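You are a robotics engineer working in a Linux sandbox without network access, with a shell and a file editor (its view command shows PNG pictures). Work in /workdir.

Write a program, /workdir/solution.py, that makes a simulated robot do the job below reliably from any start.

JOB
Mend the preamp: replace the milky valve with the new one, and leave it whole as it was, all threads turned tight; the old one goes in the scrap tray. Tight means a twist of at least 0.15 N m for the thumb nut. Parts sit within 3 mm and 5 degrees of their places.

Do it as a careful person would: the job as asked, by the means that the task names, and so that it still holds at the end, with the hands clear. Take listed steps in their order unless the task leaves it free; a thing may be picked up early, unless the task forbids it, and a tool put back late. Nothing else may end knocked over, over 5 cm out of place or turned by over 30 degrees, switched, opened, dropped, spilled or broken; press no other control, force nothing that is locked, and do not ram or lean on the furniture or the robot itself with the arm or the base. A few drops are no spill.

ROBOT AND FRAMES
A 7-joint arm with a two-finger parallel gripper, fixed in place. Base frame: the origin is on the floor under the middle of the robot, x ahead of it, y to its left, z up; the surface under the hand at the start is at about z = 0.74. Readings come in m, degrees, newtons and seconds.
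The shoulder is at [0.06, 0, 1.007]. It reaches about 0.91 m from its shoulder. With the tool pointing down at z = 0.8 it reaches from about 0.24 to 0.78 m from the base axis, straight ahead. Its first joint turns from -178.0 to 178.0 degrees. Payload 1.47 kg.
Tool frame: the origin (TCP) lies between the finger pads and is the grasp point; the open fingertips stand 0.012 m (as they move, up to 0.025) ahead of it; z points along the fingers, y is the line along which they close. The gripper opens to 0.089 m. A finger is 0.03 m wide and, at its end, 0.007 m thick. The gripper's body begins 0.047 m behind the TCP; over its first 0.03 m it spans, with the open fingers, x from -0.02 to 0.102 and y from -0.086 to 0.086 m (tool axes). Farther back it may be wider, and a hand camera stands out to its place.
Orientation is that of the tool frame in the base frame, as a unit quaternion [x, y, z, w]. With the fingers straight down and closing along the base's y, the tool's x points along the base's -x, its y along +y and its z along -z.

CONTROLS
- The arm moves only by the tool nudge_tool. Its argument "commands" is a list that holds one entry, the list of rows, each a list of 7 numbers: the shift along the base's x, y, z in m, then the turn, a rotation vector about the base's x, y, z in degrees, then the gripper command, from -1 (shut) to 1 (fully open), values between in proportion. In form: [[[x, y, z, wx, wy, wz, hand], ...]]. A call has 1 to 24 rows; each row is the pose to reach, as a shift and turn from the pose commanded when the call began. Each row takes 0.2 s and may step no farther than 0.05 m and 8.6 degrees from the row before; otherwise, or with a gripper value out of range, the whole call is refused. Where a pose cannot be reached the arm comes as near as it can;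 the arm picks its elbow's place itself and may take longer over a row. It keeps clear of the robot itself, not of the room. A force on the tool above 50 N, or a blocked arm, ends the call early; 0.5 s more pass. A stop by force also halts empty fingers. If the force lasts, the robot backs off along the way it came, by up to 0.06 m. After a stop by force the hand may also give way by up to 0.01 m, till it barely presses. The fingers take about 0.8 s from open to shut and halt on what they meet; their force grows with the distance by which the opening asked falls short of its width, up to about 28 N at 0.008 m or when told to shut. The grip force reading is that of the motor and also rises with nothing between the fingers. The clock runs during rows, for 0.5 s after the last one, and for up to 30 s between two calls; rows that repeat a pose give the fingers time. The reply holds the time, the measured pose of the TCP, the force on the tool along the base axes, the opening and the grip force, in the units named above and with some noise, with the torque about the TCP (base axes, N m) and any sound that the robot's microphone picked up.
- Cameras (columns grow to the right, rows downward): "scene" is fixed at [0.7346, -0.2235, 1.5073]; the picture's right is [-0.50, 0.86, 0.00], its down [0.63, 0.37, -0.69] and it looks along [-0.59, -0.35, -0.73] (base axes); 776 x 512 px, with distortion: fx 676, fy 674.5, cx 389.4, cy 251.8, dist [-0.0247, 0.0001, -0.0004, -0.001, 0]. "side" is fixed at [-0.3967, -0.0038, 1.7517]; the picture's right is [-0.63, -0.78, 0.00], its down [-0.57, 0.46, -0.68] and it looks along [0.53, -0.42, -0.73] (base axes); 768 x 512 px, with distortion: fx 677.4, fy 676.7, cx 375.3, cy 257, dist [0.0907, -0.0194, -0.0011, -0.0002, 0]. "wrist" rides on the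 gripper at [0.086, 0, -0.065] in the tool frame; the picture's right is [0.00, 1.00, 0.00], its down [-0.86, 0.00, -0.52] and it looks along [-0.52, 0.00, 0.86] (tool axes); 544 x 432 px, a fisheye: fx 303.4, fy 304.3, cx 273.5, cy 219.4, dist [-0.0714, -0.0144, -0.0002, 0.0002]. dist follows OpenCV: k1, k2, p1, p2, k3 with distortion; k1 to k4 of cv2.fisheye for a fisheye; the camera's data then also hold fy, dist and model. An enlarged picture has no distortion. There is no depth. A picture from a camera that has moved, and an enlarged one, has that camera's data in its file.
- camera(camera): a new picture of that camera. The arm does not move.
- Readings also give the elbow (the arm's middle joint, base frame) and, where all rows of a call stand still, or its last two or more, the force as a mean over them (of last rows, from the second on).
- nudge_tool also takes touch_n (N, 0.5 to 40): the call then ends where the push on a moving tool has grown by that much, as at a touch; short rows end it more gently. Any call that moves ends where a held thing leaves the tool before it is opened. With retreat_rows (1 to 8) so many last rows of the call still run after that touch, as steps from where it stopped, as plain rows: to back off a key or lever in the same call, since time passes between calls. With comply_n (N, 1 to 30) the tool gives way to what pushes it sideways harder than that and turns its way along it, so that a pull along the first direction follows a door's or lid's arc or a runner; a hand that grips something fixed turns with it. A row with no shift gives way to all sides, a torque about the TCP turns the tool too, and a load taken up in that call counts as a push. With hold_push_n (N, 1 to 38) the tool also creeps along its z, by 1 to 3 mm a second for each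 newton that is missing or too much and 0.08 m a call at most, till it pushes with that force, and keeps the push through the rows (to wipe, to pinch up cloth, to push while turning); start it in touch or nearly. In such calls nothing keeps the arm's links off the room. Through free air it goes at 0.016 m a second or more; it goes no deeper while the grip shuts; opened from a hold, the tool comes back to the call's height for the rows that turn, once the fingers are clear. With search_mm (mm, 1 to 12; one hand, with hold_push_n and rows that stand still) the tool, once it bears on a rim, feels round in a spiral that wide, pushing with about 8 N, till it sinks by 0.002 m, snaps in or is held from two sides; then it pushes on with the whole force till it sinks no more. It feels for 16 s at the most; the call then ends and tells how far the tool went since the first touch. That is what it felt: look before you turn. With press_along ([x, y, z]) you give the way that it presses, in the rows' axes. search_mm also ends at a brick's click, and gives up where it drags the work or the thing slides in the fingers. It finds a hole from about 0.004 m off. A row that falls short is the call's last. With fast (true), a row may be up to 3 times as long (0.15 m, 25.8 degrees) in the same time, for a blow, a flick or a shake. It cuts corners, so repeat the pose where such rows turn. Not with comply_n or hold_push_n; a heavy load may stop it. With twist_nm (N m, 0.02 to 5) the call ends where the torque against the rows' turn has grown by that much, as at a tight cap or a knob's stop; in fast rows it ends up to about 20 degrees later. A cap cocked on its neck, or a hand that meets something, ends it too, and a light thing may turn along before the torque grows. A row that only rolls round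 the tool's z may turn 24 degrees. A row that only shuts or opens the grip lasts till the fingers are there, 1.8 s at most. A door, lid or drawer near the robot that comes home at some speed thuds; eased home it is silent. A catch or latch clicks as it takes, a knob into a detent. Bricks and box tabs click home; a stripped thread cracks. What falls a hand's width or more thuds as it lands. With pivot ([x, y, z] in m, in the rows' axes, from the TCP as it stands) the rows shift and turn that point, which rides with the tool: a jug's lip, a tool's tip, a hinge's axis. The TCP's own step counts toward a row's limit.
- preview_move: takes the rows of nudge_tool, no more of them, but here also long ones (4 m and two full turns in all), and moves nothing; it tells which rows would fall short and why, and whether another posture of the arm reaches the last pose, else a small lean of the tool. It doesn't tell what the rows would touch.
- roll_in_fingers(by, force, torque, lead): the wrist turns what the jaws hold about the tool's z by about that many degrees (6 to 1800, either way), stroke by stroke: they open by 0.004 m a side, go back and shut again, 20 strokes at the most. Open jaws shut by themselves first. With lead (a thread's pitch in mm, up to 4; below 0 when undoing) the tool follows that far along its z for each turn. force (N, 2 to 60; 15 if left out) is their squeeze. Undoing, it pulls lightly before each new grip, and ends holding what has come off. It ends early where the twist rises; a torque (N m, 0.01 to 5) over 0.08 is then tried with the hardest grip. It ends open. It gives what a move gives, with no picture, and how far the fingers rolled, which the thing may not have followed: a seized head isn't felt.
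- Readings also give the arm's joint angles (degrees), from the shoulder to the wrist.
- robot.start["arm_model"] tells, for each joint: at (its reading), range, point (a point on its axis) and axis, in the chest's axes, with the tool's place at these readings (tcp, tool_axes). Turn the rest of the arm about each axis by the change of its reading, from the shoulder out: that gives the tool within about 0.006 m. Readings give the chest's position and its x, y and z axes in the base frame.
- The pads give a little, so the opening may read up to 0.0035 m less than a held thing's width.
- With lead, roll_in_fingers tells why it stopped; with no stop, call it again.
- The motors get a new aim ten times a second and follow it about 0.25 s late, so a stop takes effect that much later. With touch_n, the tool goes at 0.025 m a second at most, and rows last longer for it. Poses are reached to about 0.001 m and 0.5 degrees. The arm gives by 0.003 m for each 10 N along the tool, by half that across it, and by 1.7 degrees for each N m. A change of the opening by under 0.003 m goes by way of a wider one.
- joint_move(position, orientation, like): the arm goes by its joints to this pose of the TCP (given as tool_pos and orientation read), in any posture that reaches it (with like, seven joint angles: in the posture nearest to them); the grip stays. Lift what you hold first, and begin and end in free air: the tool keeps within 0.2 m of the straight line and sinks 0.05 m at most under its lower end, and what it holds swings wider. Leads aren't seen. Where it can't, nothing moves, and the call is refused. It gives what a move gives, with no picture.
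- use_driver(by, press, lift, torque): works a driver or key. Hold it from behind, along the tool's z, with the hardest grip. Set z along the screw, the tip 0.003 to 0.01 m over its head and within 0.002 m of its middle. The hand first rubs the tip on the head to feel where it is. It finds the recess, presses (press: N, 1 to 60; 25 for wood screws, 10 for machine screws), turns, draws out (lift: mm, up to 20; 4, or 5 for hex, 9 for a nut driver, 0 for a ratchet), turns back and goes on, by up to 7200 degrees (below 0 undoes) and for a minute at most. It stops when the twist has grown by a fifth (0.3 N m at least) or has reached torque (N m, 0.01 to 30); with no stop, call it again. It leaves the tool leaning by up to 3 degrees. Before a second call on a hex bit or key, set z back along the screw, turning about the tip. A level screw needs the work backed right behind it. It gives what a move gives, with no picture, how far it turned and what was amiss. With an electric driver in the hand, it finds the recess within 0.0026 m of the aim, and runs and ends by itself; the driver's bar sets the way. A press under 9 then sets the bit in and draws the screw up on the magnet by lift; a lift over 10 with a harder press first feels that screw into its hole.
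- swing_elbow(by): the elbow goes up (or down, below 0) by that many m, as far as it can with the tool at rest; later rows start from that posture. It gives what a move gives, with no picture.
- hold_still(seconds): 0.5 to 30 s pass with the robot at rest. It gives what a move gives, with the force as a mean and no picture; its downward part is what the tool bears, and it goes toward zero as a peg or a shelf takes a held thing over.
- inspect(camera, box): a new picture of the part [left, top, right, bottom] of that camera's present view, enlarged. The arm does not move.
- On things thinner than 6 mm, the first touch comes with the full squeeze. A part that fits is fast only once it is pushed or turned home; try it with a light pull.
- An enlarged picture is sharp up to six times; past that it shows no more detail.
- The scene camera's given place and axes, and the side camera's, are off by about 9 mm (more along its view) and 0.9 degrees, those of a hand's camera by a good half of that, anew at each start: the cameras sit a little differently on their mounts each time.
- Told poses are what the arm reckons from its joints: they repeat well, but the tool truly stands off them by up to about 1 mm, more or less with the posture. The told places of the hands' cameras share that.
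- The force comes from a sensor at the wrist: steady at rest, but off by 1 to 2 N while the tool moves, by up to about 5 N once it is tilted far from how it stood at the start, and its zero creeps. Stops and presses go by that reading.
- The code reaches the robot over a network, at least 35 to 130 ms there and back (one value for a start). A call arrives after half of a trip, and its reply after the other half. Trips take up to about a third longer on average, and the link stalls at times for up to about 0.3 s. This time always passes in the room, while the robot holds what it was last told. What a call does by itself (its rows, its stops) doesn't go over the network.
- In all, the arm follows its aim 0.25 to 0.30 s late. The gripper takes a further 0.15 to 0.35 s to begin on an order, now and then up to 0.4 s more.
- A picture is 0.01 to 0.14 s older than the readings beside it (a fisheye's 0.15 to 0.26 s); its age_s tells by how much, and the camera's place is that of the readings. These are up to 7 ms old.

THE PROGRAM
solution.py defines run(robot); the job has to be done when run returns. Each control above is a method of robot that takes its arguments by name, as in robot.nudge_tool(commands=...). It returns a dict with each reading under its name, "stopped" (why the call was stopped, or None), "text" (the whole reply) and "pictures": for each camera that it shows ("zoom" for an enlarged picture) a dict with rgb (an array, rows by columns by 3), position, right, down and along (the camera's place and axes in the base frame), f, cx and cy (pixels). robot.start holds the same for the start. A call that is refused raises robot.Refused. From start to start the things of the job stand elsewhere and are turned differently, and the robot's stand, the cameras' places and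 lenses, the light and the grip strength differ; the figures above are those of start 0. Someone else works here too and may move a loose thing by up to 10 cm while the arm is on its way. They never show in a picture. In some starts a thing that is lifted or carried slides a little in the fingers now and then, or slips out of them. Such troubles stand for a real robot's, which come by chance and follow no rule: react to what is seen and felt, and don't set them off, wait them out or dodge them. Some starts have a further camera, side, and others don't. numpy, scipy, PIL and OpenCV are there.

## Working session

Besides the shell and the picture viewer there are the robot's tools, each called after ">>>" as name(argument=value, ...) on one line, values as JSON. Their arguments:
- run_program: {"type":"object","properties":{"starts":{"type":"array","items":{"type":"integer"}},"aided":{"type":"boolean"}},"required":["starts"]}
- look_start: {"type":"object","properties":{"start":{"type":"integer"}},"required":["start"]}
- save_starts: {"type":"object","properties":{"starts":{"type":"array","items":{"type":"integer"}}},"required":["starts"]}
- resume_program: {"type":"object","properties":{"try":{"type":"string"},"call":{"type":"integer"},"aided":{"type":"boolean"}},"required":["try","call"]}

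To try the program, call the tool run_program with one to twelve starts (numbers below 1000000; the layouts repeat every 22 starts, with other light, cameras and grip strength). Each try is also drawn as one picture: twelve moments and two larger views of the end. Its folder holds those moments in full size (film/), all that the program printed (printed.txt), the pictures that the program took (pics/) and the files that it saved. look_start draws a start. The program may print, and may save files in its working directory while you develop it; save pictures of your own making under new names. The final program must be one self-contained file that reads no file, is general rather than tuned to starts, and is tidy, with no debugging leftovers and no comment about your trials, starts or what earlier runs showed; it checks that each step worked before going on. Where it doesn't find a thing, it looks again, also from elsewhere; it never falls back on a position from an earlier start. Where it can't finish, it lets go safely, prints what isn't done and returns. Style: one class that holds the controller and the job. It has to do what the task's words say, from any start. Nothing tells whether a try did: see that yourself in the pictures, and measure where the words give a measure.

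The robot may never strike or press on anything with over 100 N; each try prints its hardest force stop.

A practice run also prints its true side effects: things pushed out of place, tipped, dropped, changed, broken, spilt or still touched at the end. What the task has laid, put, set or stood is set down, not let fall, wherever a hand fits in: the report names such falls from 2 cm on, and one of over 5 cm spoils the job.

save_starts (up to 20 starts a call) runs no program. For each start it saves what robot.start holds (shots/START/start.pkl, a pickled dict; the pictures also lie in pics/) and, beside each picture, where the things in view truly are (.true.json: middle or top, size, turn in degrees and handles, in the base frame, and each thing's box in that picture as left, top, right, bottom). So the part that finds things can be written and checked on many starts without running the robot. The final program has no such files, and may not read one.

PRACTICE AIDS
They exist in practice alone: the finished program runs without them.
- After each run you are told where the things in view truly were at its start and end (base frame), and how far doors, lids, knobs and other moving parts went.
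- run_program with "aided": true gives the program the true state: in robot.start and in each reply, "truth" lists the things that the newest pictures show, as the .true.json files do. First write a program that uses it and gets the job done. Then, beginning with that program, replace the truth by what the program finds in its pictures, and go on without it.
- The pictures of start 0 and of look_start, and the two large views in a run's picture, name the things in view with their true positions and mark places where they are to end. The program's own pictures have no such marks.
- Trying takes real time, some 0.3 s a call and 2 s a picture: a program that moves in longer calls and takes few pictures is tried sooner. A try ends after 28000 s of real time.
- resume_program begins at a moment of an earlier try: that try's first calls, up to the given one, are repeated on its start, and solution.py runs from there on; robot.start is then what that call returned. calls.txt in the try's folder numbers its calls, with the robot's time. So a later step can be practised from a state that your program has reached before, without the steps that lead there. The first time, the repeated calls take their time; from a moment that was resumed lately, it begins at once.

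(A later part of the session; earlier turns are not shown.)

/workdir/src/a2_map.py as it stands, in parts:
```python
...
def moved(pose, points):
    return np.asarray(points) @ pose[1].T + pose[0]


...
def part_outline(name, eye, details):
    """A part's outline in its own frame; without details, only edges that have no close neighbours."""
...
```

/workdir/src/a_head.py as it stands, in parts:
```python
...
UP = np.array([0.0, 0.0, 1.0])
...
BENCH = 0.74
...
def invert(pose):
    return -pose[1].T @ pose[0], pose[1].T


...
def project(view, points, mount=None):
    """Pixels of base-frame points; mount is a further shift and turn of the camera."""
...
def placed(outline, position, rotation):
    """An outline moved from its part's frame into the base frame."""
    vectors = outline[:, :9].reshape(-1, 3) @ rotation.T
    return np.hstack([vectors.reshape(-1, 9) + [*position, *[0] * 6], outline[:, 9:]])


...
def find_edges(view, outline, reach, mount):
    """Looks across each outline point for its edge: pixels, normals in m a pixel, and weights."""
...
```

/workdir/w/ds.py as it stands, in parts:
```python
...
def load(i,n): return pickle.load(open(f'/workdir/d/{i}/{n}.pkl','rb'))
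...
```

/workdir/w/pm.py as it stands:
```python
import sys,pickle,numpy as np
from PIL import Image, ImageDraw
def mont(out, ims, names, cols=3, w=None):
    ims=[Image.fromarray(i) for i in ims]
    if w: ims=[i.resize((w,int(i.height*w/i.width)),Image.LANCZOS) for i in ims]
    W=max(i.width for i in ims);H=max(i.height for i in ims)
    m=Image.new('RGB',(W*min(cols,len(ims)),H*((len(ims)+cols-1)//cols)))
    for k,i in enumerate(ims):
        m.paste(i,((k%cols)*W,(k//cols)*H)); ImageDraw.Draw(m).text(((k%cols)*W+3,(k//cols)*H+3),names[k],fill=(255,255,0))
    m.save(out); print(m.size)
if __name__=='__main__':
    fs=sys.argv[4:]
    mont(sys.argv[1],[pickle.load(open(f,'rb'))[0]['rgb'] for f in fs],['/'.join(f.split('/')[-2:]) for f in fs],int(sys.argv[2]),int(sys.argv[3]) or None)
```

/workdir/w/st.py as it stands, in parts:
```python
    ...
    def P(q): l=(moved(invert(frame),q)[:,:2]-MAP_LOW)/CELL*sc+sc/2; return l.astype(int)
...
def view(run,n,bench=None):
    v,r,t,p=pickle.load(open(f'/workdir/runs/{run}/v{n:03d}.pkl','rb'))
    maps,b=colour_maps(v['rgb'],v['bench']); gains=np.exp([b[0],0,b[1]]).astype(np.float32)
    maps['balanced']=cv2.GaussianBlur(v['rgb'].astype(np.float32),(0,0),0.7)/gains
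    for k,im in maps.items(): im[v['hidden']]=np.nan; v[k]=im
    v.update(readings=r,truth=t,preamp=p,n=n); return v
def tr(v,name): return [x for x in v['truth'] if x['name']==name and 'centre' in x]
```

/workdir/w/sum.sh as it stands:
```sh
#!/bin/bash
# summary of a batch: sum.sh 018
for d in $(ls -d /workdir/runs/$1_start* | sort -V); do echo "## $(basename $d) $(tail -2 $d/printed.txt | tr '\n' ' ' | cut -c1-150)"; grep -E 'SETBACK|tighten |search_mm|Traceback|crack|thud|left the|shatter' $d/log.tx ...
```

>>> run_program(starts=[22,23,26,31,32,14,15,16,40,19,20,43], aided=true)

```text
start 22: the program ran to its end; ended at 688 s after 397 calls; force stops 0; side effects: none; picture: runs/022_start22/film.png
truly, at the start (base frame, m): valve guard middle [0.195, -0.506, 0.859], turned -180.0 degrees; thumb nut middle [0.263, -0.506, 0.892], turned -180.0 degrees; thumb nut middle [0.127, -0.506, 0.892], turned -180.0 degrees; valve middle [0.221, -0.506, 0.828], turned -180.0 degrees; new valve middle [0.077, -0.345, 0.782], turned 108.0 degrees; milky valve middle [0.169, -0.506, 0.828], turned -180.0 degrees; scrap tray top [0.385, -0.537, 0.744], turned -167.0 degrees; valve preamp middle [0.195, -0.53, 0.817], turned -180.0 degrees; preamp gain knob middle [0.131, -0.463, 0.764], turned to -140.0 degrees (shut -140.0, open 140.0); scrap tray middle [0.385, -0.537, 0.754], turned -167.0 degrees; valve holder middle [-0.007, -0.445, 0.751], turned -149.0 degrees; pop shield middle [-0.13, -0.535, 0.869], turned -130.0 degrees; yellow synth lead middle [0.501, -0.515, 0.743]
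truly, at the end (base frame, m): valve guard middle [0.195, -0.506, 0.859], turned -180.0 degrees; thumb nut middle [0.263, -0.506, 0.892], turned -104.0 degrees; thumb nut middle [0.127, -0.505, 0.892], turned 34.0 degrees; valve middle [0.221, -0.506, 0.828], turned 180.0 degrees; new valve middle [0.169, -0.505, 0.828], turned -180.0 degrees; milky valve middle [0.383, -0.542, 0.759], turned 22.0 degrees; scrap tray top [0.384, -0.536, 0.744], turned -167.0 degrees; pop shield middle [-0.13, -0.535, 0.869], turned -130.0 degrees; valve preamp middle [0.195, -0.529, 0.817], turned 180.0 degrees; preamp gain knob middle [0.131, -0.463, 0.764], turned to -140.0 degrees (shut -140.0, open 140.0); valve holder middle [-0.007, -0.445, 0.751], turned -149.0 degrees
truly, parts that move: preamp gain knob turns from -140 (shut) to 140 (open) degrees: -140 at the start, -140 to -140 on the way, -140 at the end; red power switch turns from -14 (shut) to 14 (open) degrees: -14 at the start, -14 to -14 on the way, -14 at the end; desktop synth cutoff knob turns from -140 (shut) to 140 (open) degrees: 75 at the start, 75 to 75 on the way, 75 at the end
The preamp is mended.
clock 687.9 real 1102 looks 51

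start 23: the program ran to its end; ended at 725 s after 430 calls; force stops 0; side effects: none; picture: runs/022_start23/film.png
truly, at the start (base frame, m): valve guard middle [0.566, -0.291, 0.859], turned -135.0 degrees; thumb nut middle [0.614, -0.243, 0.892], turned -135.0 degrees; thumb nut middle [0.518, -0.339, 0.892], turned -135.0 degrees; valve middle [0.585, -0.272, 0.828], turned -135.0 degrees; new valve middle [0.43, -0.33, 0.755], turned 158.0 degrees; milky valve middle [0.548, -0.309, 0.828], turned -135.0 degrees; scrap tray top [0.716, -0.174, 0.744], turned -162.0 degrees; valve holder middle [0.431, -0.234, 0.751], turned -112.0 degrees
truly, at the end (base frame, m): valve guard middle [0.567, -0.29, 0.859], turned -135.0 degrees; thumb nut middle [0.614, -0.242, 0.892], turned -72.0 degrees; thumb nut middle [0.518, -0.338, 0.892], turned 109.0 degrees; valve middle [0.584, -0.272, 0.828], turned -135.0 degrees; new valve middle [0.548, -0.309, 0.828], turned -136.0 degrees; milky valve middle [0.718, -0.172, 0.76], turned -135.0 degrees; scrap tray top [0.717, -0.174, 0.744], turned -162.0 degrees; pop shield middle [0.357, -0.541, 0.869], turned -85.0 degrees; valve preamp middle [0.583, -0.307, 0.817], turned -135.0 degrees; preamp gain knob middle [0.491, -0.305, 0.764], turned to -140.0 degrees (shut -140.0, open 140.0); valve holder middle [0.431, -0.234, 0.751], turned -112.0 degrees
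truly, parts that move: red power switch turns from -14 (shut) to 14 (open) degrees: -14 at the start, -14 to -14 on the way, -14 at the end; preamp gain knob turns from -140 (shut) to 140 (open) degrees: -140 at the start, -140 to -140 on the way, -140 at the end; desktop synth cutoff knob turns from -140 (shut) to 140 (open) degrees: 75 at the start, 75 to 75 on the way, 75 at the end; desktop synth volume knob turns from -140 (shut) to 140 (open) degrees: -60 at the start, -60 to -60 on the way, -60 at the end
The preamp is mended.
clock 725.5 real 1136 looks 61

start 26: the program ran to its end; ended at 646 s after 372 calls; force stops 0; side effects: none; picture: runs/022_start26/film.png
truly, at the start (base frame, m): valve guard middle [0.556, 0.145, 0.859], turned -90.0 degrees; thumb nut middle [0.556, 0.213, 0.892], turned -90.0 degrees; thumb nut middle [0.556, 0.077, 0.892], turned -90.0 degrees; valve middle [0.556, 0.171, 0.828], turned -90.0 degrees; new valve middle [0.425, 0.303, 0.782], turned 48.0 degrees; milky valve middle [0.556, 0.119, 0.828], turned -90.0 degrees; scrap tray top [0.675, 0.328, 0.744], turned -97.0 degrees; preamp gain knob middle [0.513, 0.081, 0.764], turned to -140.0 degrees (shut -140.0, open 140.0); pop shield middle [0.585, -0.18, 0.869], turned -40.0 degrees; valve preamp middle [0.58, 0.145, 0.817], turned -90.0 degrees; stand stem middle [0.495, -0.21, 0.78], turned -90.0 degrees; valve holder middle [0.654, -0.053, 0.751], turned -72.0 degrees; shield holder middle [0.585, -0.18, 0.752], turned -40.0 degrees
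truly, at the end (base frame, m): valve guard middle [0.555, 0.145, 0.859], turned -90.0 degrees; thumb nut middle [0.555, 0.213, 0.892], turned -21.0 degrees; thumb nut middle [0.556, 0.077, 0.892], turned 116.0 degrees; valve middle [0.555, 0.171, 0.828], turned -90.0 degrees; new valve middle [0.556, 0.119, 0.828], turned -90.0 degrees; milky valve middle [0.674, 0.327, 0.759], turned 75.0 degrees; scrap tray top [0.676, 0.328, 0.744], turned -97.0 degrees; pop shield middle [0.585, -0.18, 0.869], turned -40.0 degrees; valve preamp middle [0.58, 0.145, 0.817], turned -90.0 degrees; preamp gain knob middle [0.513, 0.081, 0.764], turned to -140.0 degrees (shut -140.0, open 140.0); valve holder middle [0.654, -0.053, 0.751], turned -72.0 degrees
truly, parts that move: preamp gain knob turns from -140 (shut) to 140 (open) degrees: -140 at the start, -140 to -140 on the way, -140 at the end; red power switch turns from -14 (shut) to 14 (open) degrees: -14 at the start, -14 to -14 on the way, -14 at the end; desktop synth cutoff knob turns from -140 (shut) to 140 (open) degrees: 75 at the start, 75 to 75 on the way, 75 at the end; desktop synth volume knob turns from -140 (shut) to 140 (open) degrees: -60 at the start, -60 to -60 on the way, -60 at the end
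The preamp is mended.
clock 646.2 real 1023 looks 50

start 31: the program ran to its end; ended at 725 s after 392 calls; force stops 0; side effects: none; picture: runs/022_start31/film.png
truly, at the start (base frame, m): valve guard middle [0.538, 0.39, 0.859], turned -45.0 degrees; thumb nut middle [0.49, 0.438, 0.892], turned -45.0 degrees; thumb nut middle [0.586, 0.342, 0.892], turned -45.0 degrees; valve middle [0.52, 0.408, 0.828], turned -45.0 degrees; new valve middle [0.649, 0.277, 0.782], turned 76.0 degrees; milky valve middle [0.556, 0.371, 0.828], turned -45.0 degrees; scrap tray top [0.434, 0.578, 0.744], turned -59.0 degrees; preamp gain knob middle [0.553, 0.314, 0.764], turned to -140.0 degrees (shut -140.0, open 140.0); valve preamp middle [0.555, 0.407, 0.817], turned -45.0 degrees; valve holder middle [0.551, 0.253, 0.751], turned -49.0 degrees; scrap tray middle [0.434, 0.578, 0.754], turned -59.0 degrees; pop shield middle [0.788, 0.18, 0.869], turned 5.0 degrees; yellow synth lead middle [0.328, 0.613, 0.743]
truly, at the end (base frame, m): valve guard middle [0.538, 0.39, 0.859], turned -45.0 degrees; thumb nut middle [0.49, 0.437, 0.892], turned 170.0 degrees; thumb nut middle [0.586, 0.341, 0.892], turned -167.0 degrees; valve middle [0.52, 0.408, 0.828], turned -45.0 degrees; new valve middle [0.556, 0.371, 0.828], turned -43.0 degrees; milky valve middle [0.431, 0.579, 0.759], turned -50.0 degrees; scrap tray top [0.436, 0.58, 0.744], turned -59.0 degrees; pop shield middle [0.788, 0.18, 0.869], turned 5.0 degrees; preamp gain knob middle [0.553, 0.314, 0.764], turned to -140.0 degrees (shut -140.0, open 140.0); valve preamp middle [0.555, 0.406, 0.817], turned -45.0 degrees; valve holder middle [0.551, 0.253, 0.751], turned -49.0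 degrees
truly, parts that move: preamp gain knob turns from -140 (shut) to 140 (open) degrees: -140 at the start, -140 to -140 on the way, -140 at the end; red power switch turns from -14 (shut) to 14 (open) degrees: -14 at the start, -14 to -14 on the way, -14 at the end; desktop synth cutoff knob turns from -140 (shut) to 140 (open) degrees: 75 at the start, 75 to 75 on the way, 75 at the end; desktop synth volume knob turns from -140 (shut) to 140 (open) degrees: -60 at the start, -60 to -60 on the way, -60 at the end
Setback: the guard slipped out of the fingers.
The preamp is mended.
clock 724.5 real 1148 looks 58

start 32: the program ran to its end; ended at 802 s after 479 calls; force stops 0; side effects: none; picture: runs/022_start32/film.png
truly, at the start (base frame, m): valve guard middle [0.566, -0.291, 0.859], turned -135.0 degrees; thumb nut middle [0.614, -0.243, 0.892], turned -135.0 degrees; thumb nut middle [0.518, -0.339, 0.892], turned -135.0 degrees; valve middle [0.585, -0.272, 0.828], turned -135.0 degrees; new valve middle [0.668, -0.443, 0.782], turned -96.0 degrees; milky valve middle [0.548, -0.309, 0.828], turned -135.0 degrees; scrap tray top [0.745, -0.17, 0.744], turned -133.0 degrees
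truly, at the end (base frame, m): valve guard middle [0.566, -0.292, 0.859], turned -135.0 degrees; thumb nut middle [0.614, -0.243, 0.892], turned -69.0 degrees; thumb nut middle [0.518, -0.339, 0.892], turned 57.0 degrees; valve middle [0.584, -0.272, 0.828], turned -135.0 degrees; new valve middle [0.548, -0.309, 0.828], turned -136.0 degrees; milky valve middle [0.743, -0.171, 0.759], turned 39.0 degrees; scrap tray top [0.746, -0.171, 0.744], turned -133.0 degrees; pop shield middle [0.357, -0.541, 0.869], turned -85.0 degrees; valve preamp middle [0.583, -0.308, 0.817], turned -135.0 degrees; preamp gain knob middle [0.491, -0.306, 0.764], turned to -140.0 degrees (shut -140.0, open 140.0); valve holder middle [0.431, -0.413, 0.751], turned -118.0 degrees
truly, parts that move: red power switch turns from -14 (shut) to 14 (open) degrees: -14 at the start, -14 to -14 on the way, -14 at the end; preamp gain knob turns from -140 (shut) to 140 (open) degrees: -140 at the start, -140 to -140 on the way, -140 at the end; desktop synth cutoff knob turns from -140 (shut) to 140 (open) degrees: 75 at the start, 75 to 75 on the way, 75 at the end; desktop synth volume knob turns from -140 (shut) to 140 (open) degrees: -60 at the start, -60 to -60 on the way, -60 at the end
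Setback: the new valve is not where it was thought to be.
The preamp is mended.
clock 802.0 real 1187 looks 78

start 14: the program ran to its end; ended at 696 s after 404 calls; force stops 0; side effects: none; picture: runs/022_start14/film.png
truly, at the start (base frame, m): valve guard middle [0.496, -0.432, 0.859], turned -135.0 degrees; thumb nut middle [0.544, -0.384, 0.892], turned -135.0 degrees; thumb nut middle [0.447, -0.48, 0.892], turned -135.0 degrees; valve middle [0.514, -0.414, 0.828], turned -135.0 degrees; new valve middle [0.378, -0.599, 0.782], turned -35.0 degrees; milky valve middle [0.477, -0.451, 0.828], turned -135.0 degrees; scrap tray top [0.64, -0.342, 0.744], turned -134.0 degrees
truly, at the end (base frame, m): valve guard middle [0.496, -0.431, 0.859], turned -135.0 degrees; thumb nut middle [0.544, -0.384, 0.892], turned 93.0 degrees; thumb nut middle [0.447, -0.48, 0.892], turned 59.0 degrees; valve middle [0.514, -0.414, 0.828], turned -135.0 degrees; new valve middle [0.477, -0.45, 0.828], turned -134.0 degrees; milky valve middle [0.637, -0.34, 0.759], turned 38.0 degrees; scrap tray top [0.641, -0.343, 0.744], turned -134.0 degrees; pop shield middle [0.286, -0.682, 0.869], turned -85.0 degrees; preamp gain knob middle [0.42, -0.447, 0.764], turned to -140.0 degrees (shut -140.0, open 140.0); valve preamp middle [0.512, -0.449, 0.817], turned -135.0 degrees; valve holder middle [0.322, -0.539, 0.751], turned -99.0 degrees
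truly, parts that move: red power switch turns from -14 (shut) to 14 (open) degrees: -14 at the start, -14 to -14 on the way, -14 at the end; desktop synth cutoff knob turns from -140 (shut) to 140 (open) degrees: 75 at the start, 75 to 75 on the way, 75 at the end; preamp gain knob turns from -140 (shut) to 140 (open) degrees: -140 at the start, -140 to -140 on the way, -140 at the end; desktop synth volume knob turns from -140 (shut) to 140 (open) degrees: -60 at the start, -60 to -60 on the way, -60 at the end
Setback: the right nut is not where it was thought to be.
The preamp is mended.
clock 696.4 real 1097 looks 62

start 15: the program ran to its end; ended at 627 s after 391 calls; force stops 0; side effects: none; picture: runs/022_start15/film.png
truly, at the start (base frame, m): valve guard middle [0.556, 0.095, 0.859], turned -90.0 degrees; thumb nut middle [0.556, 0.163, 0.892], turned -90.0 degrees; thumb nut middle [0.556, 0.027, 0.892], turned -90.0 degrees; valve middle [0.556, 0.121, 0.828], turned -90.0 degrees; new valve middle [0.494, -0.13, 0.782], turned 104.0 degrees; milky valve middle [0.556, 0.069, 0.828], turned -90.0 degrees; scrap tray top [0.559, 0.291, 0.744], turned -81.0 degrees; scrap tray middle [0.559, 0.291, 0.754], turned -81.0 degrees
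truly, at the end (base frame, m): valve guard middle [0.293, 0.227, 0.764], turned -77.0 degrees; thumb nut middle [0.396, 0.135, 0.748], turned -14.0 degrees; thumb nut middle [0.416, 0.015, 0.748], turned -29.0 degrees; valve middle [0.556, 0.121, 0.828], turned -90.0 degrees; new valve middle [0.556, 0.069, 0.828], turned -91.0 degrees; milky valve middle [0.559, 0.292, 0.759], turned -89.0 degrees; scrap tray top [0.559, 0.291, 0.744], turned -81.0 degrees; pop shield middle [0.585, -0.23, 0.869], turned -40.0 degrees; preamp gain knob middle [0.513, 0.031, 0.764], turned to -140.0 degrees (shut -140.0, open 140.0); valve preamp middle [0.58, 0.095, 0.817], turned -90.0 degrees; valve holder middle [0.606, -0.092, 0.751], turned -73.0 degrees; leaflet middle [0.849, 0.104, 0.873], turned -88.0 degrees
truly, parts that move: red power switch turns from -14 (shut) to 14 (open) degrees: -14 at the start, -14 to -14 on the way, -14 at the end; preamp gain knob turns from -140 (shut) to 140 (open) degrees: -140 at the start, -140 to -140 on the way, -140 at the end; desktop synth cutoff knob turns from -140 (shut) to 140 (open) degrees: 75 at the start, 75 to 75 on the way, 75 at the end; desktop synth volume knob turns from -140 (shut) to 140 (open) degrees: -60 at the start, -60 to -60 on the way, -60 at the end
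Setback: the guard is not where it was thought to be.
Setback: the guard slipped out of the fingers.
Setback: there is no room to grip the guard.
Setback: there is no room to grip the guard.
Not done: refit the guard; refit and tighten the left nut; refit and tighten the right nut.
clock 627.0 real 972 looks 80

start 16: the program ran to its end; ended at 696 s after 403 calls; force stops 0; side effects: none; picture: runs/022_start16/film.png
truly, at the start (base frame, m): valve guard middle [0.556, 0.095, 0.859], turned -90.0 degrees; thumb nut middle [0.556, 0.163, 0.892], turned -90.0 degrees; thumb nut middle [0.556, 0.027, 0.892], turned -90.0 degrees; valve middle [0.556, 0.121, 0.828], turned -90.0 degrees; new valve middle [0.484, -0.152, 0.782], turned -136.0 degrees; milky valve middle [0.556, 0.069, 0.828], turned -90.0 degrees; scrap tray top [0.545, 0.293, 0.744], turned -63.0 degrees; pop shield middle [0.585, -0.23, 0.869], turned -40.0 degrees; preamp gain knob middle [0.513, 0.031, 0.764], turned to -140.0 degrees (shut -140.0, open 140.0); valve preamp middle [0.58, 0.095, 0.817], turned -90.0 degrees; stand stem middle [0.495, -0.26, 0.78], turned -90.0 degrees; valve holder middle [0.667, -0.071, 0.751], turned -78.0 degrees; shield holder middle [0.585, -0.23, 0.752], turned -40.0 degrees
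truly, at the end (base frame, m): valve guard middle [0.557, 0.095, 0.859], turned -90.0 degrees; thumb nut middle [0.556, 0.163, 0.892], turned -26.0 degrees; thumb nut middle [0.328, 0.028, 0.748], turned -59.0 degrees; valve middle [0.556, 0.121, 0.828], turned -90.0 degrees; new valve middle [0.556, 0.069, 0.828], turned -91.0 degrees; milky valve middle [0.547, 0.295, 0.759], turned -71.0 degrees; scrap tray top [0.545, 0.293, 0.744], turned -63.0 degrees; pop shield middle [0.585, -0.23, 0.869], turned -40.0 degrees; preamp gain knob middle [0.513, 0.031, 0.764], turned to -140.0 degrees (shut -140.0, open 140.0); valve preamp middle [0.58, 0.095, 0.817], turned -90.0 degrees; valve holder middle [0.667, -0.071, 0.751], turned -78.0 degrees
truly, parts that move: preamp gain knob turns from -140 (shut) to 140 (open) degrees: -140 at the start, -140 to -140 on the way, -140 at the end; red power switch turns from -14 (shut) to 14 (open) degrees: -14 at the start, -14 to -14 on the way, -14 at the end; desktop synth cutoff knob turns from -140 (shut) to 140 (open) degrees: 75 at the start, 75 to 75 on the way, 75 at the end; desktop synth volume knob turns from -140 (shut) to 140 (open) degrees: -60 at the start, -60 to -60 on the way, -60 at the end
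Setback: the right nut is not where it was thought to be.
Setback: there is no room to grip the right nut.
Setback: there is no room to grip the right nut.
Setback: there is no room to grip the right nut.
Not done: refit and tighten the right nut.
clock 696.5 real 1062 looks 80

start 40: the program ran to its end; ended at 708 s after 411 calls; force stops 0; side effects: none; picture: runs/022_start40/film.png
truly, at the start (base frame, m): valve guard middle [0.496, -0.432, 0.859], turned -135.0 degrees; thumb nut middle [0.544, -0.384, 0.892], turned -135.0 degrees; thumb nut middle [0.447, -0.48, 0.892], turned -135.0 degrees; valve middle [0.514, -0.414, 0.828], turned -135.0 degrees; new valve middle [0.464, -0.583, 0.782], turned -31.0 degrees; milky valve middle [0.477, -0.451, 0.828], turned -135.0 degrees; scrap tray top [0.605, -0.26, 0.744], turned -126.0 degrees; preamp gain knob middle [0.42, -0.447, 0.764], turned to -140.0 degrees (shut -140.0, open 140.0); valve preamp middle [0.513, -0.449, 0.817], turned -135.0 degrees; valve holder middle [0.372, -0.527, 0.751], turned -165.0 degrees
truly, at the end (base frame, m): valve guard middle [0.496, -0.432, 0.859], turned -136.0 degrees; thumb nut middle [0.544, -0.384, 0.892], turned 96.0 degrees; thumb nut middle [0.447, -0.48, 0.892], turned 59.0 degrees; valve middle [0.514, -0.414, 0.828], turned -135.0 degrees; new valve middle [0.477, -0.45, 0.828], turned -135.0 degrees; milky valve middle [0.608, -0.262, 0.759], turned -135.0 degrees; scrap tray top [0.604, -0.26, 0.744], turned -126.0 degrees; pop shield middle [0.286, -0.682, 0.869], turned -85.0 degrees; preamp gain knob middle [0.42, -0.447, 0.764], turned to -140.0 degrees (shut -140.0, open 140.0); valve preamp middle [0.512, -0.449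, 0.817], turned -135.0 degrees; valve holder middle [0.372, -0.527, 0.751], turned -165.0 degrees
truly, parts that move: preamp gain knob turns from -140 (shut) to 140 (open) degrees: -140 at the start, -140 to -140 on the way, -140 at the end; red power switch turns from -14 (shut) to 14 (open) degrees: -14 at the start, -14 to -14 on the way, -14 at the end; desktop synth cutoff knob turns from -140 (shut) to 140 (open) degrees: 75 at the start, 75 to 75 on the way, 75 at the end; desktop synth volume knob turns from -140 (shut) to 140 (open) degrees: -60 at the start, -60 to -60 on the way, -60 at the end
The preamp is mended.
clock 708.0 real 1119 looks 54

start 19: the program ran to its end; ended at 672 s after 391 calls; force stops 0; side effects: none; picture: runs/022_start19/film.png
truly, at the start (base frame, m): valve guard middle [0.496, -0.361, 0.859], turned -135.0 degrees; thumb nut middle [0.544, -0.313, 0.892], turned -135.0 degrees; thumb nut middle [0.448, -0.41, 0.892], turned -135.0 degrees; valve middle [0.514, -0.343, 0.828], turned -135.0 degrees; new valve middle [0.392, -0.483, 0.782], turned 45.0 degrees; milky valve middle [0.477, -0.38, 0.828], turned -135.0 degrees; scrap tray top [0.632, -0.261, 0.744], turned -138.0 degrees
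truly, at the end (base frame, m): valve guard middle [0.496, -0.361, 0.859], turned -135.0 degrees; thumb nut middle [0.543, -0.313, 0.892], turned -46.0 degrees; thumb nut middle [0.447, -0.409, 0.892], turned 30.0 degrees; valve middle [0.514, -0.343, 0.828], turned -135.0 degrees; new valve middle [0.477, -0.38, 0.828], turned -136.0 degrees; milky valve middle [0.63, -0.259, 0.759], turned 33.0 degrees; scrap tray top [0.632, -0.262, 0.744], turned -138.0 degrees; pop shield middle [0.286, -0.612, 0.869], turned -85.0 degrees; valve preamp middle [0.512, -0.378, 0.817], turned -135.0 degrees; preamp gain knob middle [0.42, -0.376, 0.764], turned to -140.0 degrees (shut -140.0, open 140.0); valve holder middle [0.39, -0.329, 0.751], turned -161.0 degrees; leaflet middle [0.691, -0.503, 0.873], turned -131.0 degrees
truly, parts that move: red power switch turns from -14 (shut) to 14 (open) degrees: -14 at the start, -14 to -14 on the way, -14 at the end; preamp gain knob turns from -140 (shut) to 140 (open) degrees: -140 at the start, -140 to -140 on the way, -140 at the end; desktop synth cutoff knob turns from -140 (shut) to 140 (open) degrees: 75 at the start, 75 to 75 on the way, 75 at the end
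The preamp is mended.
clock 672.3 real 1103 looks 54

start 20: the program ran to its end; ended at 649 s after 364 calls; force stops 0; side effects: none; picture: runs/022_start20/film.png
truly, at the start (base frame, m): valve guard middle [0.195, -0.506, 0.859], turned -180.0 degrees; thumb nut middle [0.263, -0.506, 0.892], turned -180.0 degrees; thumb nut middle [0.127, -0.506, 0.892], turned -180.0 degrees; valve middle [0.221, -0.506, 0.828], turned -180.0 degrees; new valve middle [0.001, -0.522, 0.782], turned -140.0 degrees; milky valve middle [0.169, -0.506, 0.828], turned -180.0 degrees; scrap tray top [0.381, -0.44, 0.744], turned 158.0 degrees; scrap tray middle [0.381, -0.44, 0.754], turned 158.0 degrees; preamp gain knob middle [0.131, -0.463, 0.764], turned to -140.0 degrees (shut -140.0, open 140.0); valve preamp middle [0.195, -0.53, 0.817], turned -180.0 degrees
truly, at the end (base frame, m): valve guard middle [0.194, -0.505, 0.859], turned -180.0 degrees; thumb nut middle [0.263, -0.506, 0.892], turned -115.0 degrees; thumb nut middle [0.127, -0.505, 0.892], turned 22.0 degrees; valve middle [0.221, -0.506, 0.828], turned 180.0 degrees; new valve middle [0.169, -0.505, 0.828], turned 179.0 degrees; milky valve middle [0.382, -0.444, 0.759], turned 150.0 degrees; scrap tray top [0.382, -0.44, 0.744], turned 158.0 degrees; pop shield middle [-0.13, -0.535, 0.869], turned -130.0 degrees; valve preamp middle [0.195, -0.529, 0.817], turned 180.0 degrees; preamp gain knob middle [0.131, -0.463, 0.764], turned to -140.0 degrees (shut -140.0, open 140.0); valve holder middle [0.036, -0.613, 0.751], turned 152.0 degrees; leaflet middle [0.241, -0.787, 0.873], turned 176.0 degrees
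truly, parts that move: preamp gain knob turns from -140 (shut) to 140 (open) degrees: -140 at the start, -140 to -140 on the way, -140 at the end; red power switch turns from -14 (shut) to 14 (open) degrees: -14 at the start, -14 to -14 on the way, -14 at the end; desktop synth cutoff knob turns from -140 (shut) to 140 (open) degrees: 75 at the start, 75 to 75 on the way, 75 at the end; desktop synth volume knob turns from -140 (shut) to 140 (open) degrees: -60 at the start, -60 to -60 on the way, -60 at the end
The preamp is mended.
clock 648.7 real 1034 looks 49

start 43: the program ran to its end; ended at 534 s after 312 calls; force stops 0; side effects: valve new on the floor; picture: runs/022_start43/film.png
truly, at the start (base frame, m): valve guard middle [0.531, -0.326, 0.859], turned -135.0 degrees; thumb nut middle [0.579, -0.278, 0.892], turned -135.0 degrees; thumb nut middle [0.483, -0.374, 0.892], turned -135.0 degrees; valve middle [0.549, -0.308, 0.828], turned -135.0 degrees; new valve middle [0.45, -0.242, 0.782], turned -110.0 degrees; milky valve middle [0.513, -0.344, 0.828], turned -135.0 degrees; scrap tray top [0.648, -0.19, 0.744], turned -122.0 degrees
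truly, at the end (base frame, m): valve guard middle [0.248, -0.439, 0.764], turned 150.0 degrees; thumb nut middle [0.545, -0.086, 0.748], turned -52.0 degrees; thumb nut middle [0.334, -0.382, 0.748], turned -77.0 degrees; valve middle [0.549, -0.308, 0.828], turned -135.0 degrees; new valve middle [0.12, -0.387, 0.016], turned 125.0 degrees; milky valve middle [0.652, -0.192, 0.759], turned -130.0 degrees; scrap tray top [0.648, -0.19, 0.744], turned -122.0 degrees; pop shield middle [0.322, -0.576, 0.869], turned -85.0 degrees; valve holder middle [0.441, -0.465, 0.751], turned -162.0 degrees; preamp gain knob middle [0.456, -0.341, 0.764], turned to -139.9 degrees (shut -140.0, open 140.0); valve preamp middle [0.548, -0.343, 0.817], turned -135.0 degrees; stand stem middle [0.237, -0.534, 0.78], turned -135.0 degrees; shield holder middle [0.322, -0.576, 0.752], turned -85.0 degrees
truly, parts that move: red power switch turns from -14 (shut) to 14 (open) degrees: -14 at the start, -14 to -14 on the way, -14 at the end; preamp gain knob turns from -140 (shut) to 140 (open) degrees: -140 at the start, -140 to -139.9 on the way, -139.9 at the end; desktop synth cutoff knob turns from -140 (shut) to 140 (open) degrees: 75 at the start, 75 to 75 on the way, 75 at the end; desktop synth volume knob turns from -140 (shut) to 140 (open) degrees: -60 at the start, -60 to -60 on the way, -60 at the end
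Setback: the new valve slipped out of the fingers.
Setback: the new valve is not where it was thought to be.
Setback: the new valve is not where it was thought to be.
Setback: the new valve is not where it was thought to be.
Not done: fit the new valve; refit the guard; refit and tighten the left nut; refit and tighten the right nut.
clock 533.9 real 790 looks 66
```

```bash
cd /workdir; w/sum.sh 022 170 | grep -v tighten; grep -h 'tighten 0' runs/022_*/log.txt | awk '{printf "%s ", $3}'; echo; sed -n '/== fit_new_valve/,$p' runs/022_start43/log.txt | head -50 | cut -c1-170
```

```text
## 022_start14 The preamp is mended. clock 696.4 real 1097 looks 62 
 550.5  SETBACK ('the right nut is not where it was thought to be') ['refit_nut', 'start_nut', 'pick_up', 'locate', 'locate', ] call 321 view 49
 386.8  ! 228 {'hold_push_n': 10, 'search_mm': 4} z 0.8566 F [0.5, 0.4, 0.5] the tool went since the first touch: [-0.002, -0.0009, -0.0112] | heard: snap | stopped in ro
 466.7  ! 286 {'hold_push_n': 10, 'search_mm': 4} z 0.855 F [0.1, 1.0, 1.2] the tool went since the first touch: [-0.001, -0.0002, -0.011] | heard: snap | stopped in row 
 486.4  SETBACK ('the guard is not where it was thought to be') ['refit_guard', 'pick_up', 'locate', 'locate', ] call 300 view 48
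 535.1  ! 334 {} z 0.968 F [0.0, 0.1, 0.2] stopped in row 5: the held thing left the tool; the commanded pose is now the measured one
 537.6  SETBACK ('the guard slipped out of the fingers') ['refit_guard', 'travel', 'move', 'follow', 'nudge', 'nudge'] call 334 view 60
 583.3  SETBACK ('there is no room to grip the guard') ['refit_guard', 'pick_up', 'choose_grasp', 'choose_grasp', ] call 363 view 70
 623.8  SETBACK ('there is no room to grip the guard') ['refit_guard', 'pick_up', 'choose_grasp', 'choose_grasp', ] call 389 view 80
 568.0  SETBACK ('the right nut is not where it was thought to be') ['refit_nut', 'start_nut', 'pick_up', 'locate', 'locate', ] call 324 view 50
 608.9  SETBACK ('there is no room to grip the right nut') ['refit_nut', 'start_nut', 'pick_up', 'choose_grasp', 'choose_grasp', ] call 349 view 60
 651.1  SETBACK ('there is no room to grip the right nut') ['refit_nut', 'start_nut', 'pick_up', 'choose_grasp', 'choose_grasp', ] call 375 view 70
 692.9  SETBACK ('there is no room to grip the right nut') ['refit_nut', 'start_nut', 'pick_up', 'choose_grasp', 'choose_grasp', ] call 401 view 80
## 022_start19 The preamp is mended. clock 672.3 real 1103 looks 54 
## 022_start20 The preamp is mended. clock 648.7 real 1034 looks 49 
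 392.9  ! 224 {'hold_push_n': 10, 'search_mm': 4} z 0.8559 F [-0.4, 0.6, 0.2] the tool went since the first touch: [-0.0005, 0.0016, -0.0125] | heard: snap | stopped in r
## 022_start22 The preamp is mended. clock 687.9 real 1102 looks 51 
## 022_start23 The preamp is mended. clock 725.5 real 1136 looks 61 
## 022_start26 The preamp is mended. clock 646.2 real 1023 looks 50 
## 022_start31 The preamp is mended. clock 724.5 real 1148 looks 58 
 283.2  ! 147 {} z 0.9643 F [0.0, -0.3, 0.1] heard: thud | stopped in row 8: the held thing left the tool; the commanded pose is now the measured one
 286.3  SETBACK ('the guard slipped out of the fingers') ['take_off_guard', 'park', 'bring_down', 'travel', 'follow', 'nudge', 'nudge'] call 147 view 18
 445.6  ! 242 {'hold_push_n': 10, 'search_mm': 4} z 0.8548 F [0.1, -0.6, 0.6] the tool went since the first touch: [-0.0006, 0.0, -0.0008] | heard: snap | stopped in row 
## 022_start32 The preamp is mended. clock 802.0 real 1187 looks 78 
 395.4  SETBACK ('the new valve is not where it was thought to be') ['fit_new_valve', 'fetch_new_valve', 'examine', 'locate', 'locate', ] call 232 view 36
 554.1  ! 339 {'hold_push_n': 10, 'search_mm': 4} z 0.8552 F [0.2, -1.5, 0.3] the tool went since the first touch: [-0.0018, -0.0001, -0.0118] | heard: snap | stopped in 
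## 022_start40 The preamp is mended. clock 708.0 real 1119 looks 54 
 380.9  ! 219 {} z 0.9435 F [0.3, 0.3, -0.2] heard: thud | stopped in row 5: the held thing left the tool; the commanded pose is now the measured one
 382.9  SETBACK ('the new valve slipped out of the fingers') ['fit_new_valve', 'insert_new_valve', 'travel', 'follow', 'nudge', 'nudge'] call 219 view 33
 384.1  ! 221 {} z 1.1602 F [0.6, 0.6, -0.3] heard: thud
 433.7  SETBACK ('the new valve is not where it was thought to be') ['fit_new_valve', 'fetch_new_valve', 'examine', 'locate', 'locate', ] call 250 view 44
 482.3  SETBACK ('the new valve is not where it was thought to be') ['fit_new_valve', 'fetch_new_valve', 'examine', 'locate', 'locate', ] call 280 view 55
 530.2  SETBACK ('the new valve is not where it was thought to be') ['fit_new_valve', 'fetch_new_valve', 'examine', 'locate', 'locate', ] call 310 view 66
0.255 0.285 0.260 0.250 0.270 0.260 0.245 0.215 0.210 0.305 0.270 0.240 0.255 0.280 0.255 0.285 0.310 0.265 0.285 
 353.6  == fit_new_valve call 199
 361.9  fit new valve v29 q0.92 moved (-2.4,-1.0,1.5)
 361.9  located new valve at (-1.5,-117.0,784.0) lean 0.0 err (-0.3,-0.6,2.0) tilt 0 yaw 65
 361.9  stripe v29 None
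 368.8  fit new valve v30 q0.90 moved (0.1,0.2,0.4)
 368.8  located new valve at (-1.8,-117.0,784.3) lean 0.0 err (-0.2,-0.4,2.3) tilt 0 yaw 65
 368.8  stripe v30 turn -69 at (-1.8,-117.0,784.3) lean 0.0 err (-0.2,-0.4,2.3) tilt 0 yaw -4
 368.8  grasp new valve h 159 lean 0 room 37 arm [  0.39   0.    37.44 124.18]
 372.1  fit new valve v31 q0.93 moved (-0.2,-0.3,-0.3)
 372.1  located new valve at (-1.4,-116.9,784.0) lean 0.0 err (-0.4,-0.7,2.0) tilt 0 yaw -4
 373.2  fit new valve v32 q0.96 moved (0.4,0.2,-0.2)
 373.2  located new valve at (-1.8,-116.8,783.9) lean 0.0 err (-0.0,-0.5,1.9) tilt 0 yaw -4
 379.1  fit held valve v33 q0.97 moved (-1.3,-0.9,1.3)
 379.1  in hand new valve change (1.5,-0.3,-1.3) at (-1.9,-117.1,805.4) lean 1.1 err (-0.2,-0.2,3.4) tilt 0 yaw -4
 379.1  stripe_angle v33 4.5 at (-1.9,-117.1,805.4) lean 1.1 err (-0.2,-0.2,3.4) tilt 0 yaw 0
 380.9  ! 219 {} z 0.9435 F [0.3, 0.3, -0.2] heard: thud | stopped in row 5: the held thing left the tool; the commanded pose is now the measured one
 382.9  SETBACK RuntimeError('the new valve slipped out of the fingers') ['fit_new_valve', 'insert_new_valve', 'travel', 'follow', 'nudge', 'nudge'] call 219 view 33
 382.9  == recover call 219
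 384.1  ! 221 {} z 1.1602 F [0.6, 0.6, -0.3] heard: thud
 420.4  fit_preamp v42 q0.72 stray 0.7
 420.4  chart tray at (-180.0,-12.0,754.0) lean 0.0
 420.4  chart left nut at (-180.0,-160.0,748.0) lean 0.0 err (0.6,-0.1,0.0) tilt 0 yaw -83
 420.4  chart right nut at (180.0,-100.0,748.0) lean 0.0 err (-0.8,-0.9,0.0) tilt 0 yaw -58
 420.4  chart guard at (280.0,-120.0,764.5) lean 0.0 err (0.3,-0.4,0.5) tilt 0 yaw -5
 420.4  chart old valve at (-182.5,-8.1,754.5) lean 91.5 err (2.7,0.2,-4.5) tilt 92 yaw 15
 420.4  chart new valve at (49.8,272.6,754.5) lean 91.5 err (568.6,-167.6,738.5) tilt 92 yaw -0
 420.4  preamp at (0.0,0.0,859.5) lean 0.0 err (283.2,112.5,95.5) tilt 0 yaw 75 mount (2.8,4.0,-10.7)
 420.4  == fit_new_valve call 243
 433.7  fit new valve v44 q0.26 moved (-2.9,-2.0,-0.1)
 433.7  fit new valve v44 q0.23 moved (-2.2,2.9,0.1)
 433.7  SETBACK RuntimeError('the new valve is not where it was thought to be') ['fit_new_valve', 'fetch_new_valve', 'examine', 'locate', 'locate', 'require'] call 250 vi
 433.7  == recover call 250
 468.9  fit_preamp v53 q0.73 stray 0.7
 468.9  chart tray at (-180.0,-12.0,754.0) lean 0.0
 468.9  chart left nut at (-180.0,-160.0,748.0) lean 0.0 err (0.6,-0.1,0.0) tilt 0 yaw -83
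 468.9  chart right nut at (180.0,-100.0,748.0) lean 0.0 err (-0.8,-0.9,0.0) tilt 0 yaw -58
 468.9  chart guard at (280.0,-120.0,764.5) lean 0.0 err (0.3,-0.4,0.5) tilt 0 yaw -5
 468.9  chart old valve at (-187.4,-6.2,754.5) lean 91.5 err (7.5,2.3,-4.5) tilt 92 yaw 5
 468.9  chart new valve at (57.5,268.0,754.5) lean 91.5 err (559.9,-169.8,738.5) tilt 92 yaw -170
 468.9  preamp at (0.0,0.0,859.5) lean 0.0 err (283.2,112.5,95.5) tilt 0 yaw 75 mount (2.8,4.0,-10.7)
 468.9  == fit_new_valve call 273
 482.3  fit new valve v55 q0.24 moved (-3.1,0.2,0.1)
 482.3  fit new valve v55 q0.32 moved (0.4,-3.6,0.3)
 482.3  SETBACK RuntimeError('the new valve is not where it was thought to be') ['fit_new_valve', 'fetch_new_valve', 'examine', 'locate', 'locate', 'require'] call 280 vi
 482.3  == recover call 280
 517.9  fit_preamp v64 q0.88 stray 0.5
 517.9  chart tray at (-180.0,-12.0,754.0) lean 0.0
 517.9  chart left nut at (-180.0,-160.0,748.0) lean 0.0 err (0.6,-0.1,0.0) tilt 0 yaw -83
 517.9  chart right nut at (180.0,-100.0,748.0) lean 0.0 err (-0.8,-0.9,0.0) tilt 0 yaw -58
 517.9  chart guard at (280.0,-124.0,764.5) lean 0.0 err (-2.5,2.5,0.5) tilt 0 yaw -5
```

```bash
cd /workdir; sed -n '/== fit_new_valve/,/== refit_guard/p' runs/022_start32/log.txt | grep -E 'place|let go|SETBACK|chart new|in hand|lower|grasp' | cut -c1-170; cat > /tmp/t7.py <<'E'
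import sys,glob,re; sys.path.insert(0,'/workdir/w')
from st import *
R={}
for f in sorted(glob.glob('/workdir/runs/02[02]_start*/f*_*valve.pkl')):
    run=f.split('/')[-2]; name,vs,pose,a,p,q=pickle.load(open(f,'rb'))
    if q<.6 or name=='old valve': continue
    v=view(run,vs[-1]); ts=tr(v,'new valve')+tr(v,'milky valve')
    if not ts: continue
    t=min(ts,key=lambda t:np.linalg.norm(moved(p,.0425*UP)-t['centre']))
    if t['tilt']>0 or np.linalg.norm(moved(p,.0425*UP)-t['centre'])>.006: continue
    c=np.array(t['centre']); P=(c-.0425*UP,np.eye(3))
    if name=='new valve': P[0][2]=BENCH
    eye=moved(invert(P),v['position']); sh=part_outline(name,eye,True); o=placed(sh,*P)
    px,nm,w=find_edges(v,o,.003,None); d=((px-project(v,o[:,:3]))*nm).sum(1)*1e3; d[~(w>.5)]=np.nan
    parts={'rim':slice(6,14),'rimside':[0,1,2,17,18,19]}
    if name=='held valve': parts['base']=slice(20,36)
    else: parts.update(dome=slice(26,34),domeside=[20,21,22,37,38,39],base=slice(40,56),glass=slice(56,68))
    import warnings; warnings.simplefilter('ignore')
    for k,s in parts.items(): R.setdefault((name,'zoom' if v.get('model')!='fisheye' else 'fish',k),[]).append(np.nanmean(d[s]))
    R.setdefault((name,'z','centre'),[]).append((c[2]-.782)*1e3 if name=='new valve' else 0)
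for k,x in R.items(): print(k,len(x),'%.2f +- %.2f'%(np.nanmedian(x),np.nanstd(x)))
print(t)
E
python /tmp/t7.py
```

```text
 360.3  grasp new valve h 132 lean 20 room 24 arm [  0.61  16.19  45.45 134.64]
 370.4  place new valve (260.0,-140.0,740.0) h 105 room 100 arm [  0.31  43.36  14.02 110.61]
 376.5  in hand new valve change (-1.4,0.4,-2.9) at (260.6,-139.1,820.2) lean 0.5 err (-2.2,1.1,2.2) tilt 0 yaw -1
 381.9  lower gap 2.5 push 0.1
 381.9  let go at [ 0.2823 -0.3765  0.8087] F [0.2, 0.1, 0.1] grip 25.7 0.0288
 395.4  SETBACK RuntimeError('the new valve is not where it was thought to be') ['fit_new_valve', 'fetch_new_valve', 'examine', 'locate', 'locate', 'require'] call 232 vi
 429.8  chart new valve at (267.4,-189.8,754.5) lean 91.5 err (0.3,2.4,-1.5) tilt 92 yaw 178
 439.0  grasp new valve h 103 lean 0 room 117 arm [  0.31   0.    25.48 149.43]
 448.4  place new valve (-290.8,-261.1,755.6) h -105 room 64 arm [ 0.48  0.47 39.75 65.88]
 457.4  in hand new valve change (1.2,0.5,-0.7) at (-279.0,-218.9,789.5) lean 92.7 err (0.7,-3.1,0.5) tilt 92 yaw -178
 463.3  lower gap 1.3 push 0.8
 463.3  let go at [0.6144 0.0548 0.7682] F [-0.1, -0.6, 0.8] grip 26.2 0.0288
 476.5  grasp new valve h 75 lean 50 room 38 arm [   0.6    35.75   91.78 -141.59]
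 494.6  place new valve (-300.0,-240.0,740.0) h 75 room 124 arm [  0.46  58.22  51.   -53.03]
 500.9  in hand new valve change (2.2,0.2,-1.2) at (-300.8,-241.8,815.9) lean 0.7 err (-1.0,1.4,0.9) tilt 1 yaw -0
 506.8  lower gap 1.1 push 0.7
 506.8  let go at [0.6032 0.1013 0.8027] F [0.9, 0.1, 0.7] grip 25.2 0.0288
 528.3  grasp new valve h -58 lean 0 room 109 arm [ 0.49  0.   45.59 21.91]
 538.1  in hand new valve change (1.0,-0.3,-1.7) at (-299.4,-236.8,805.4) lean 0.9 err (0.6,-0.1,2.4) tilt 1 yaw -1
 547.3  in hand new valve change (1.2,0.7,0.3) at (24.7,-1.1,888.1) lean 0.9 err (-1.5,-0.7,2.1) tilt 1 yaw 2
 554.1  lower gap 14.3 push 0.3
 557.1  let go at [ 0.5465 -0.31    0.8552] F [0.2, -1.5, 0.3] grip 25.4 0.0288
('new valve', 'zoom', 'rim') 44 -0.46 +- 0.87
('new valve', 'zoom', 'rimside') 44 -0.01 +- 0.56
('new valve', 'zoom', 'dome') 44 1.01 +- 0.66
('new valve', 'zoom', 'domeside') 44 0.37 +- 0.25
('new valve', 'zoom', 'base') 44 -0.01 +- 0.28
('new valve', 'zoom', 'glass') 44 -0.10 +- 0.08
('new valve', 'z', 'centre') 94 0.00 +- 0.00
('new valve', 'fish', 'rim') 50 -0.02 +- 0.63
('new valve', 'fish', 'rimside') 50 -0.60 +- 0.62
('new valve', 'fish', 'dome') 50 0.32 +- 0.68
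('new valve', 'fish', 'domeside') 50 0.12 +- 0.32
('new valve', 'fish', 'base') 50 -0.35 +- 0.29
('new valve', 'fish', 'glass') 50 -0.26 +- 0.26
('held valve', 'zoom', 'rim') 19 -0.48 +- 0.57
('held valve', 'zoom', 'rimside') 19 -0.19 +- 0.44
('held valve', 'zoom', 'base') 19 -0.30 +- 0.45
('held valve', 'z', 'centre') 19 0.00 +- 0.00
{'name': 'new valve', 'centre': [0.45, -0.242, 0.802], 'size': [0.032, 0.031, 0.085], 'yaw': -110.0, 'tilt': 0, 'foot_top_z': [0.76, 0.845]}
```

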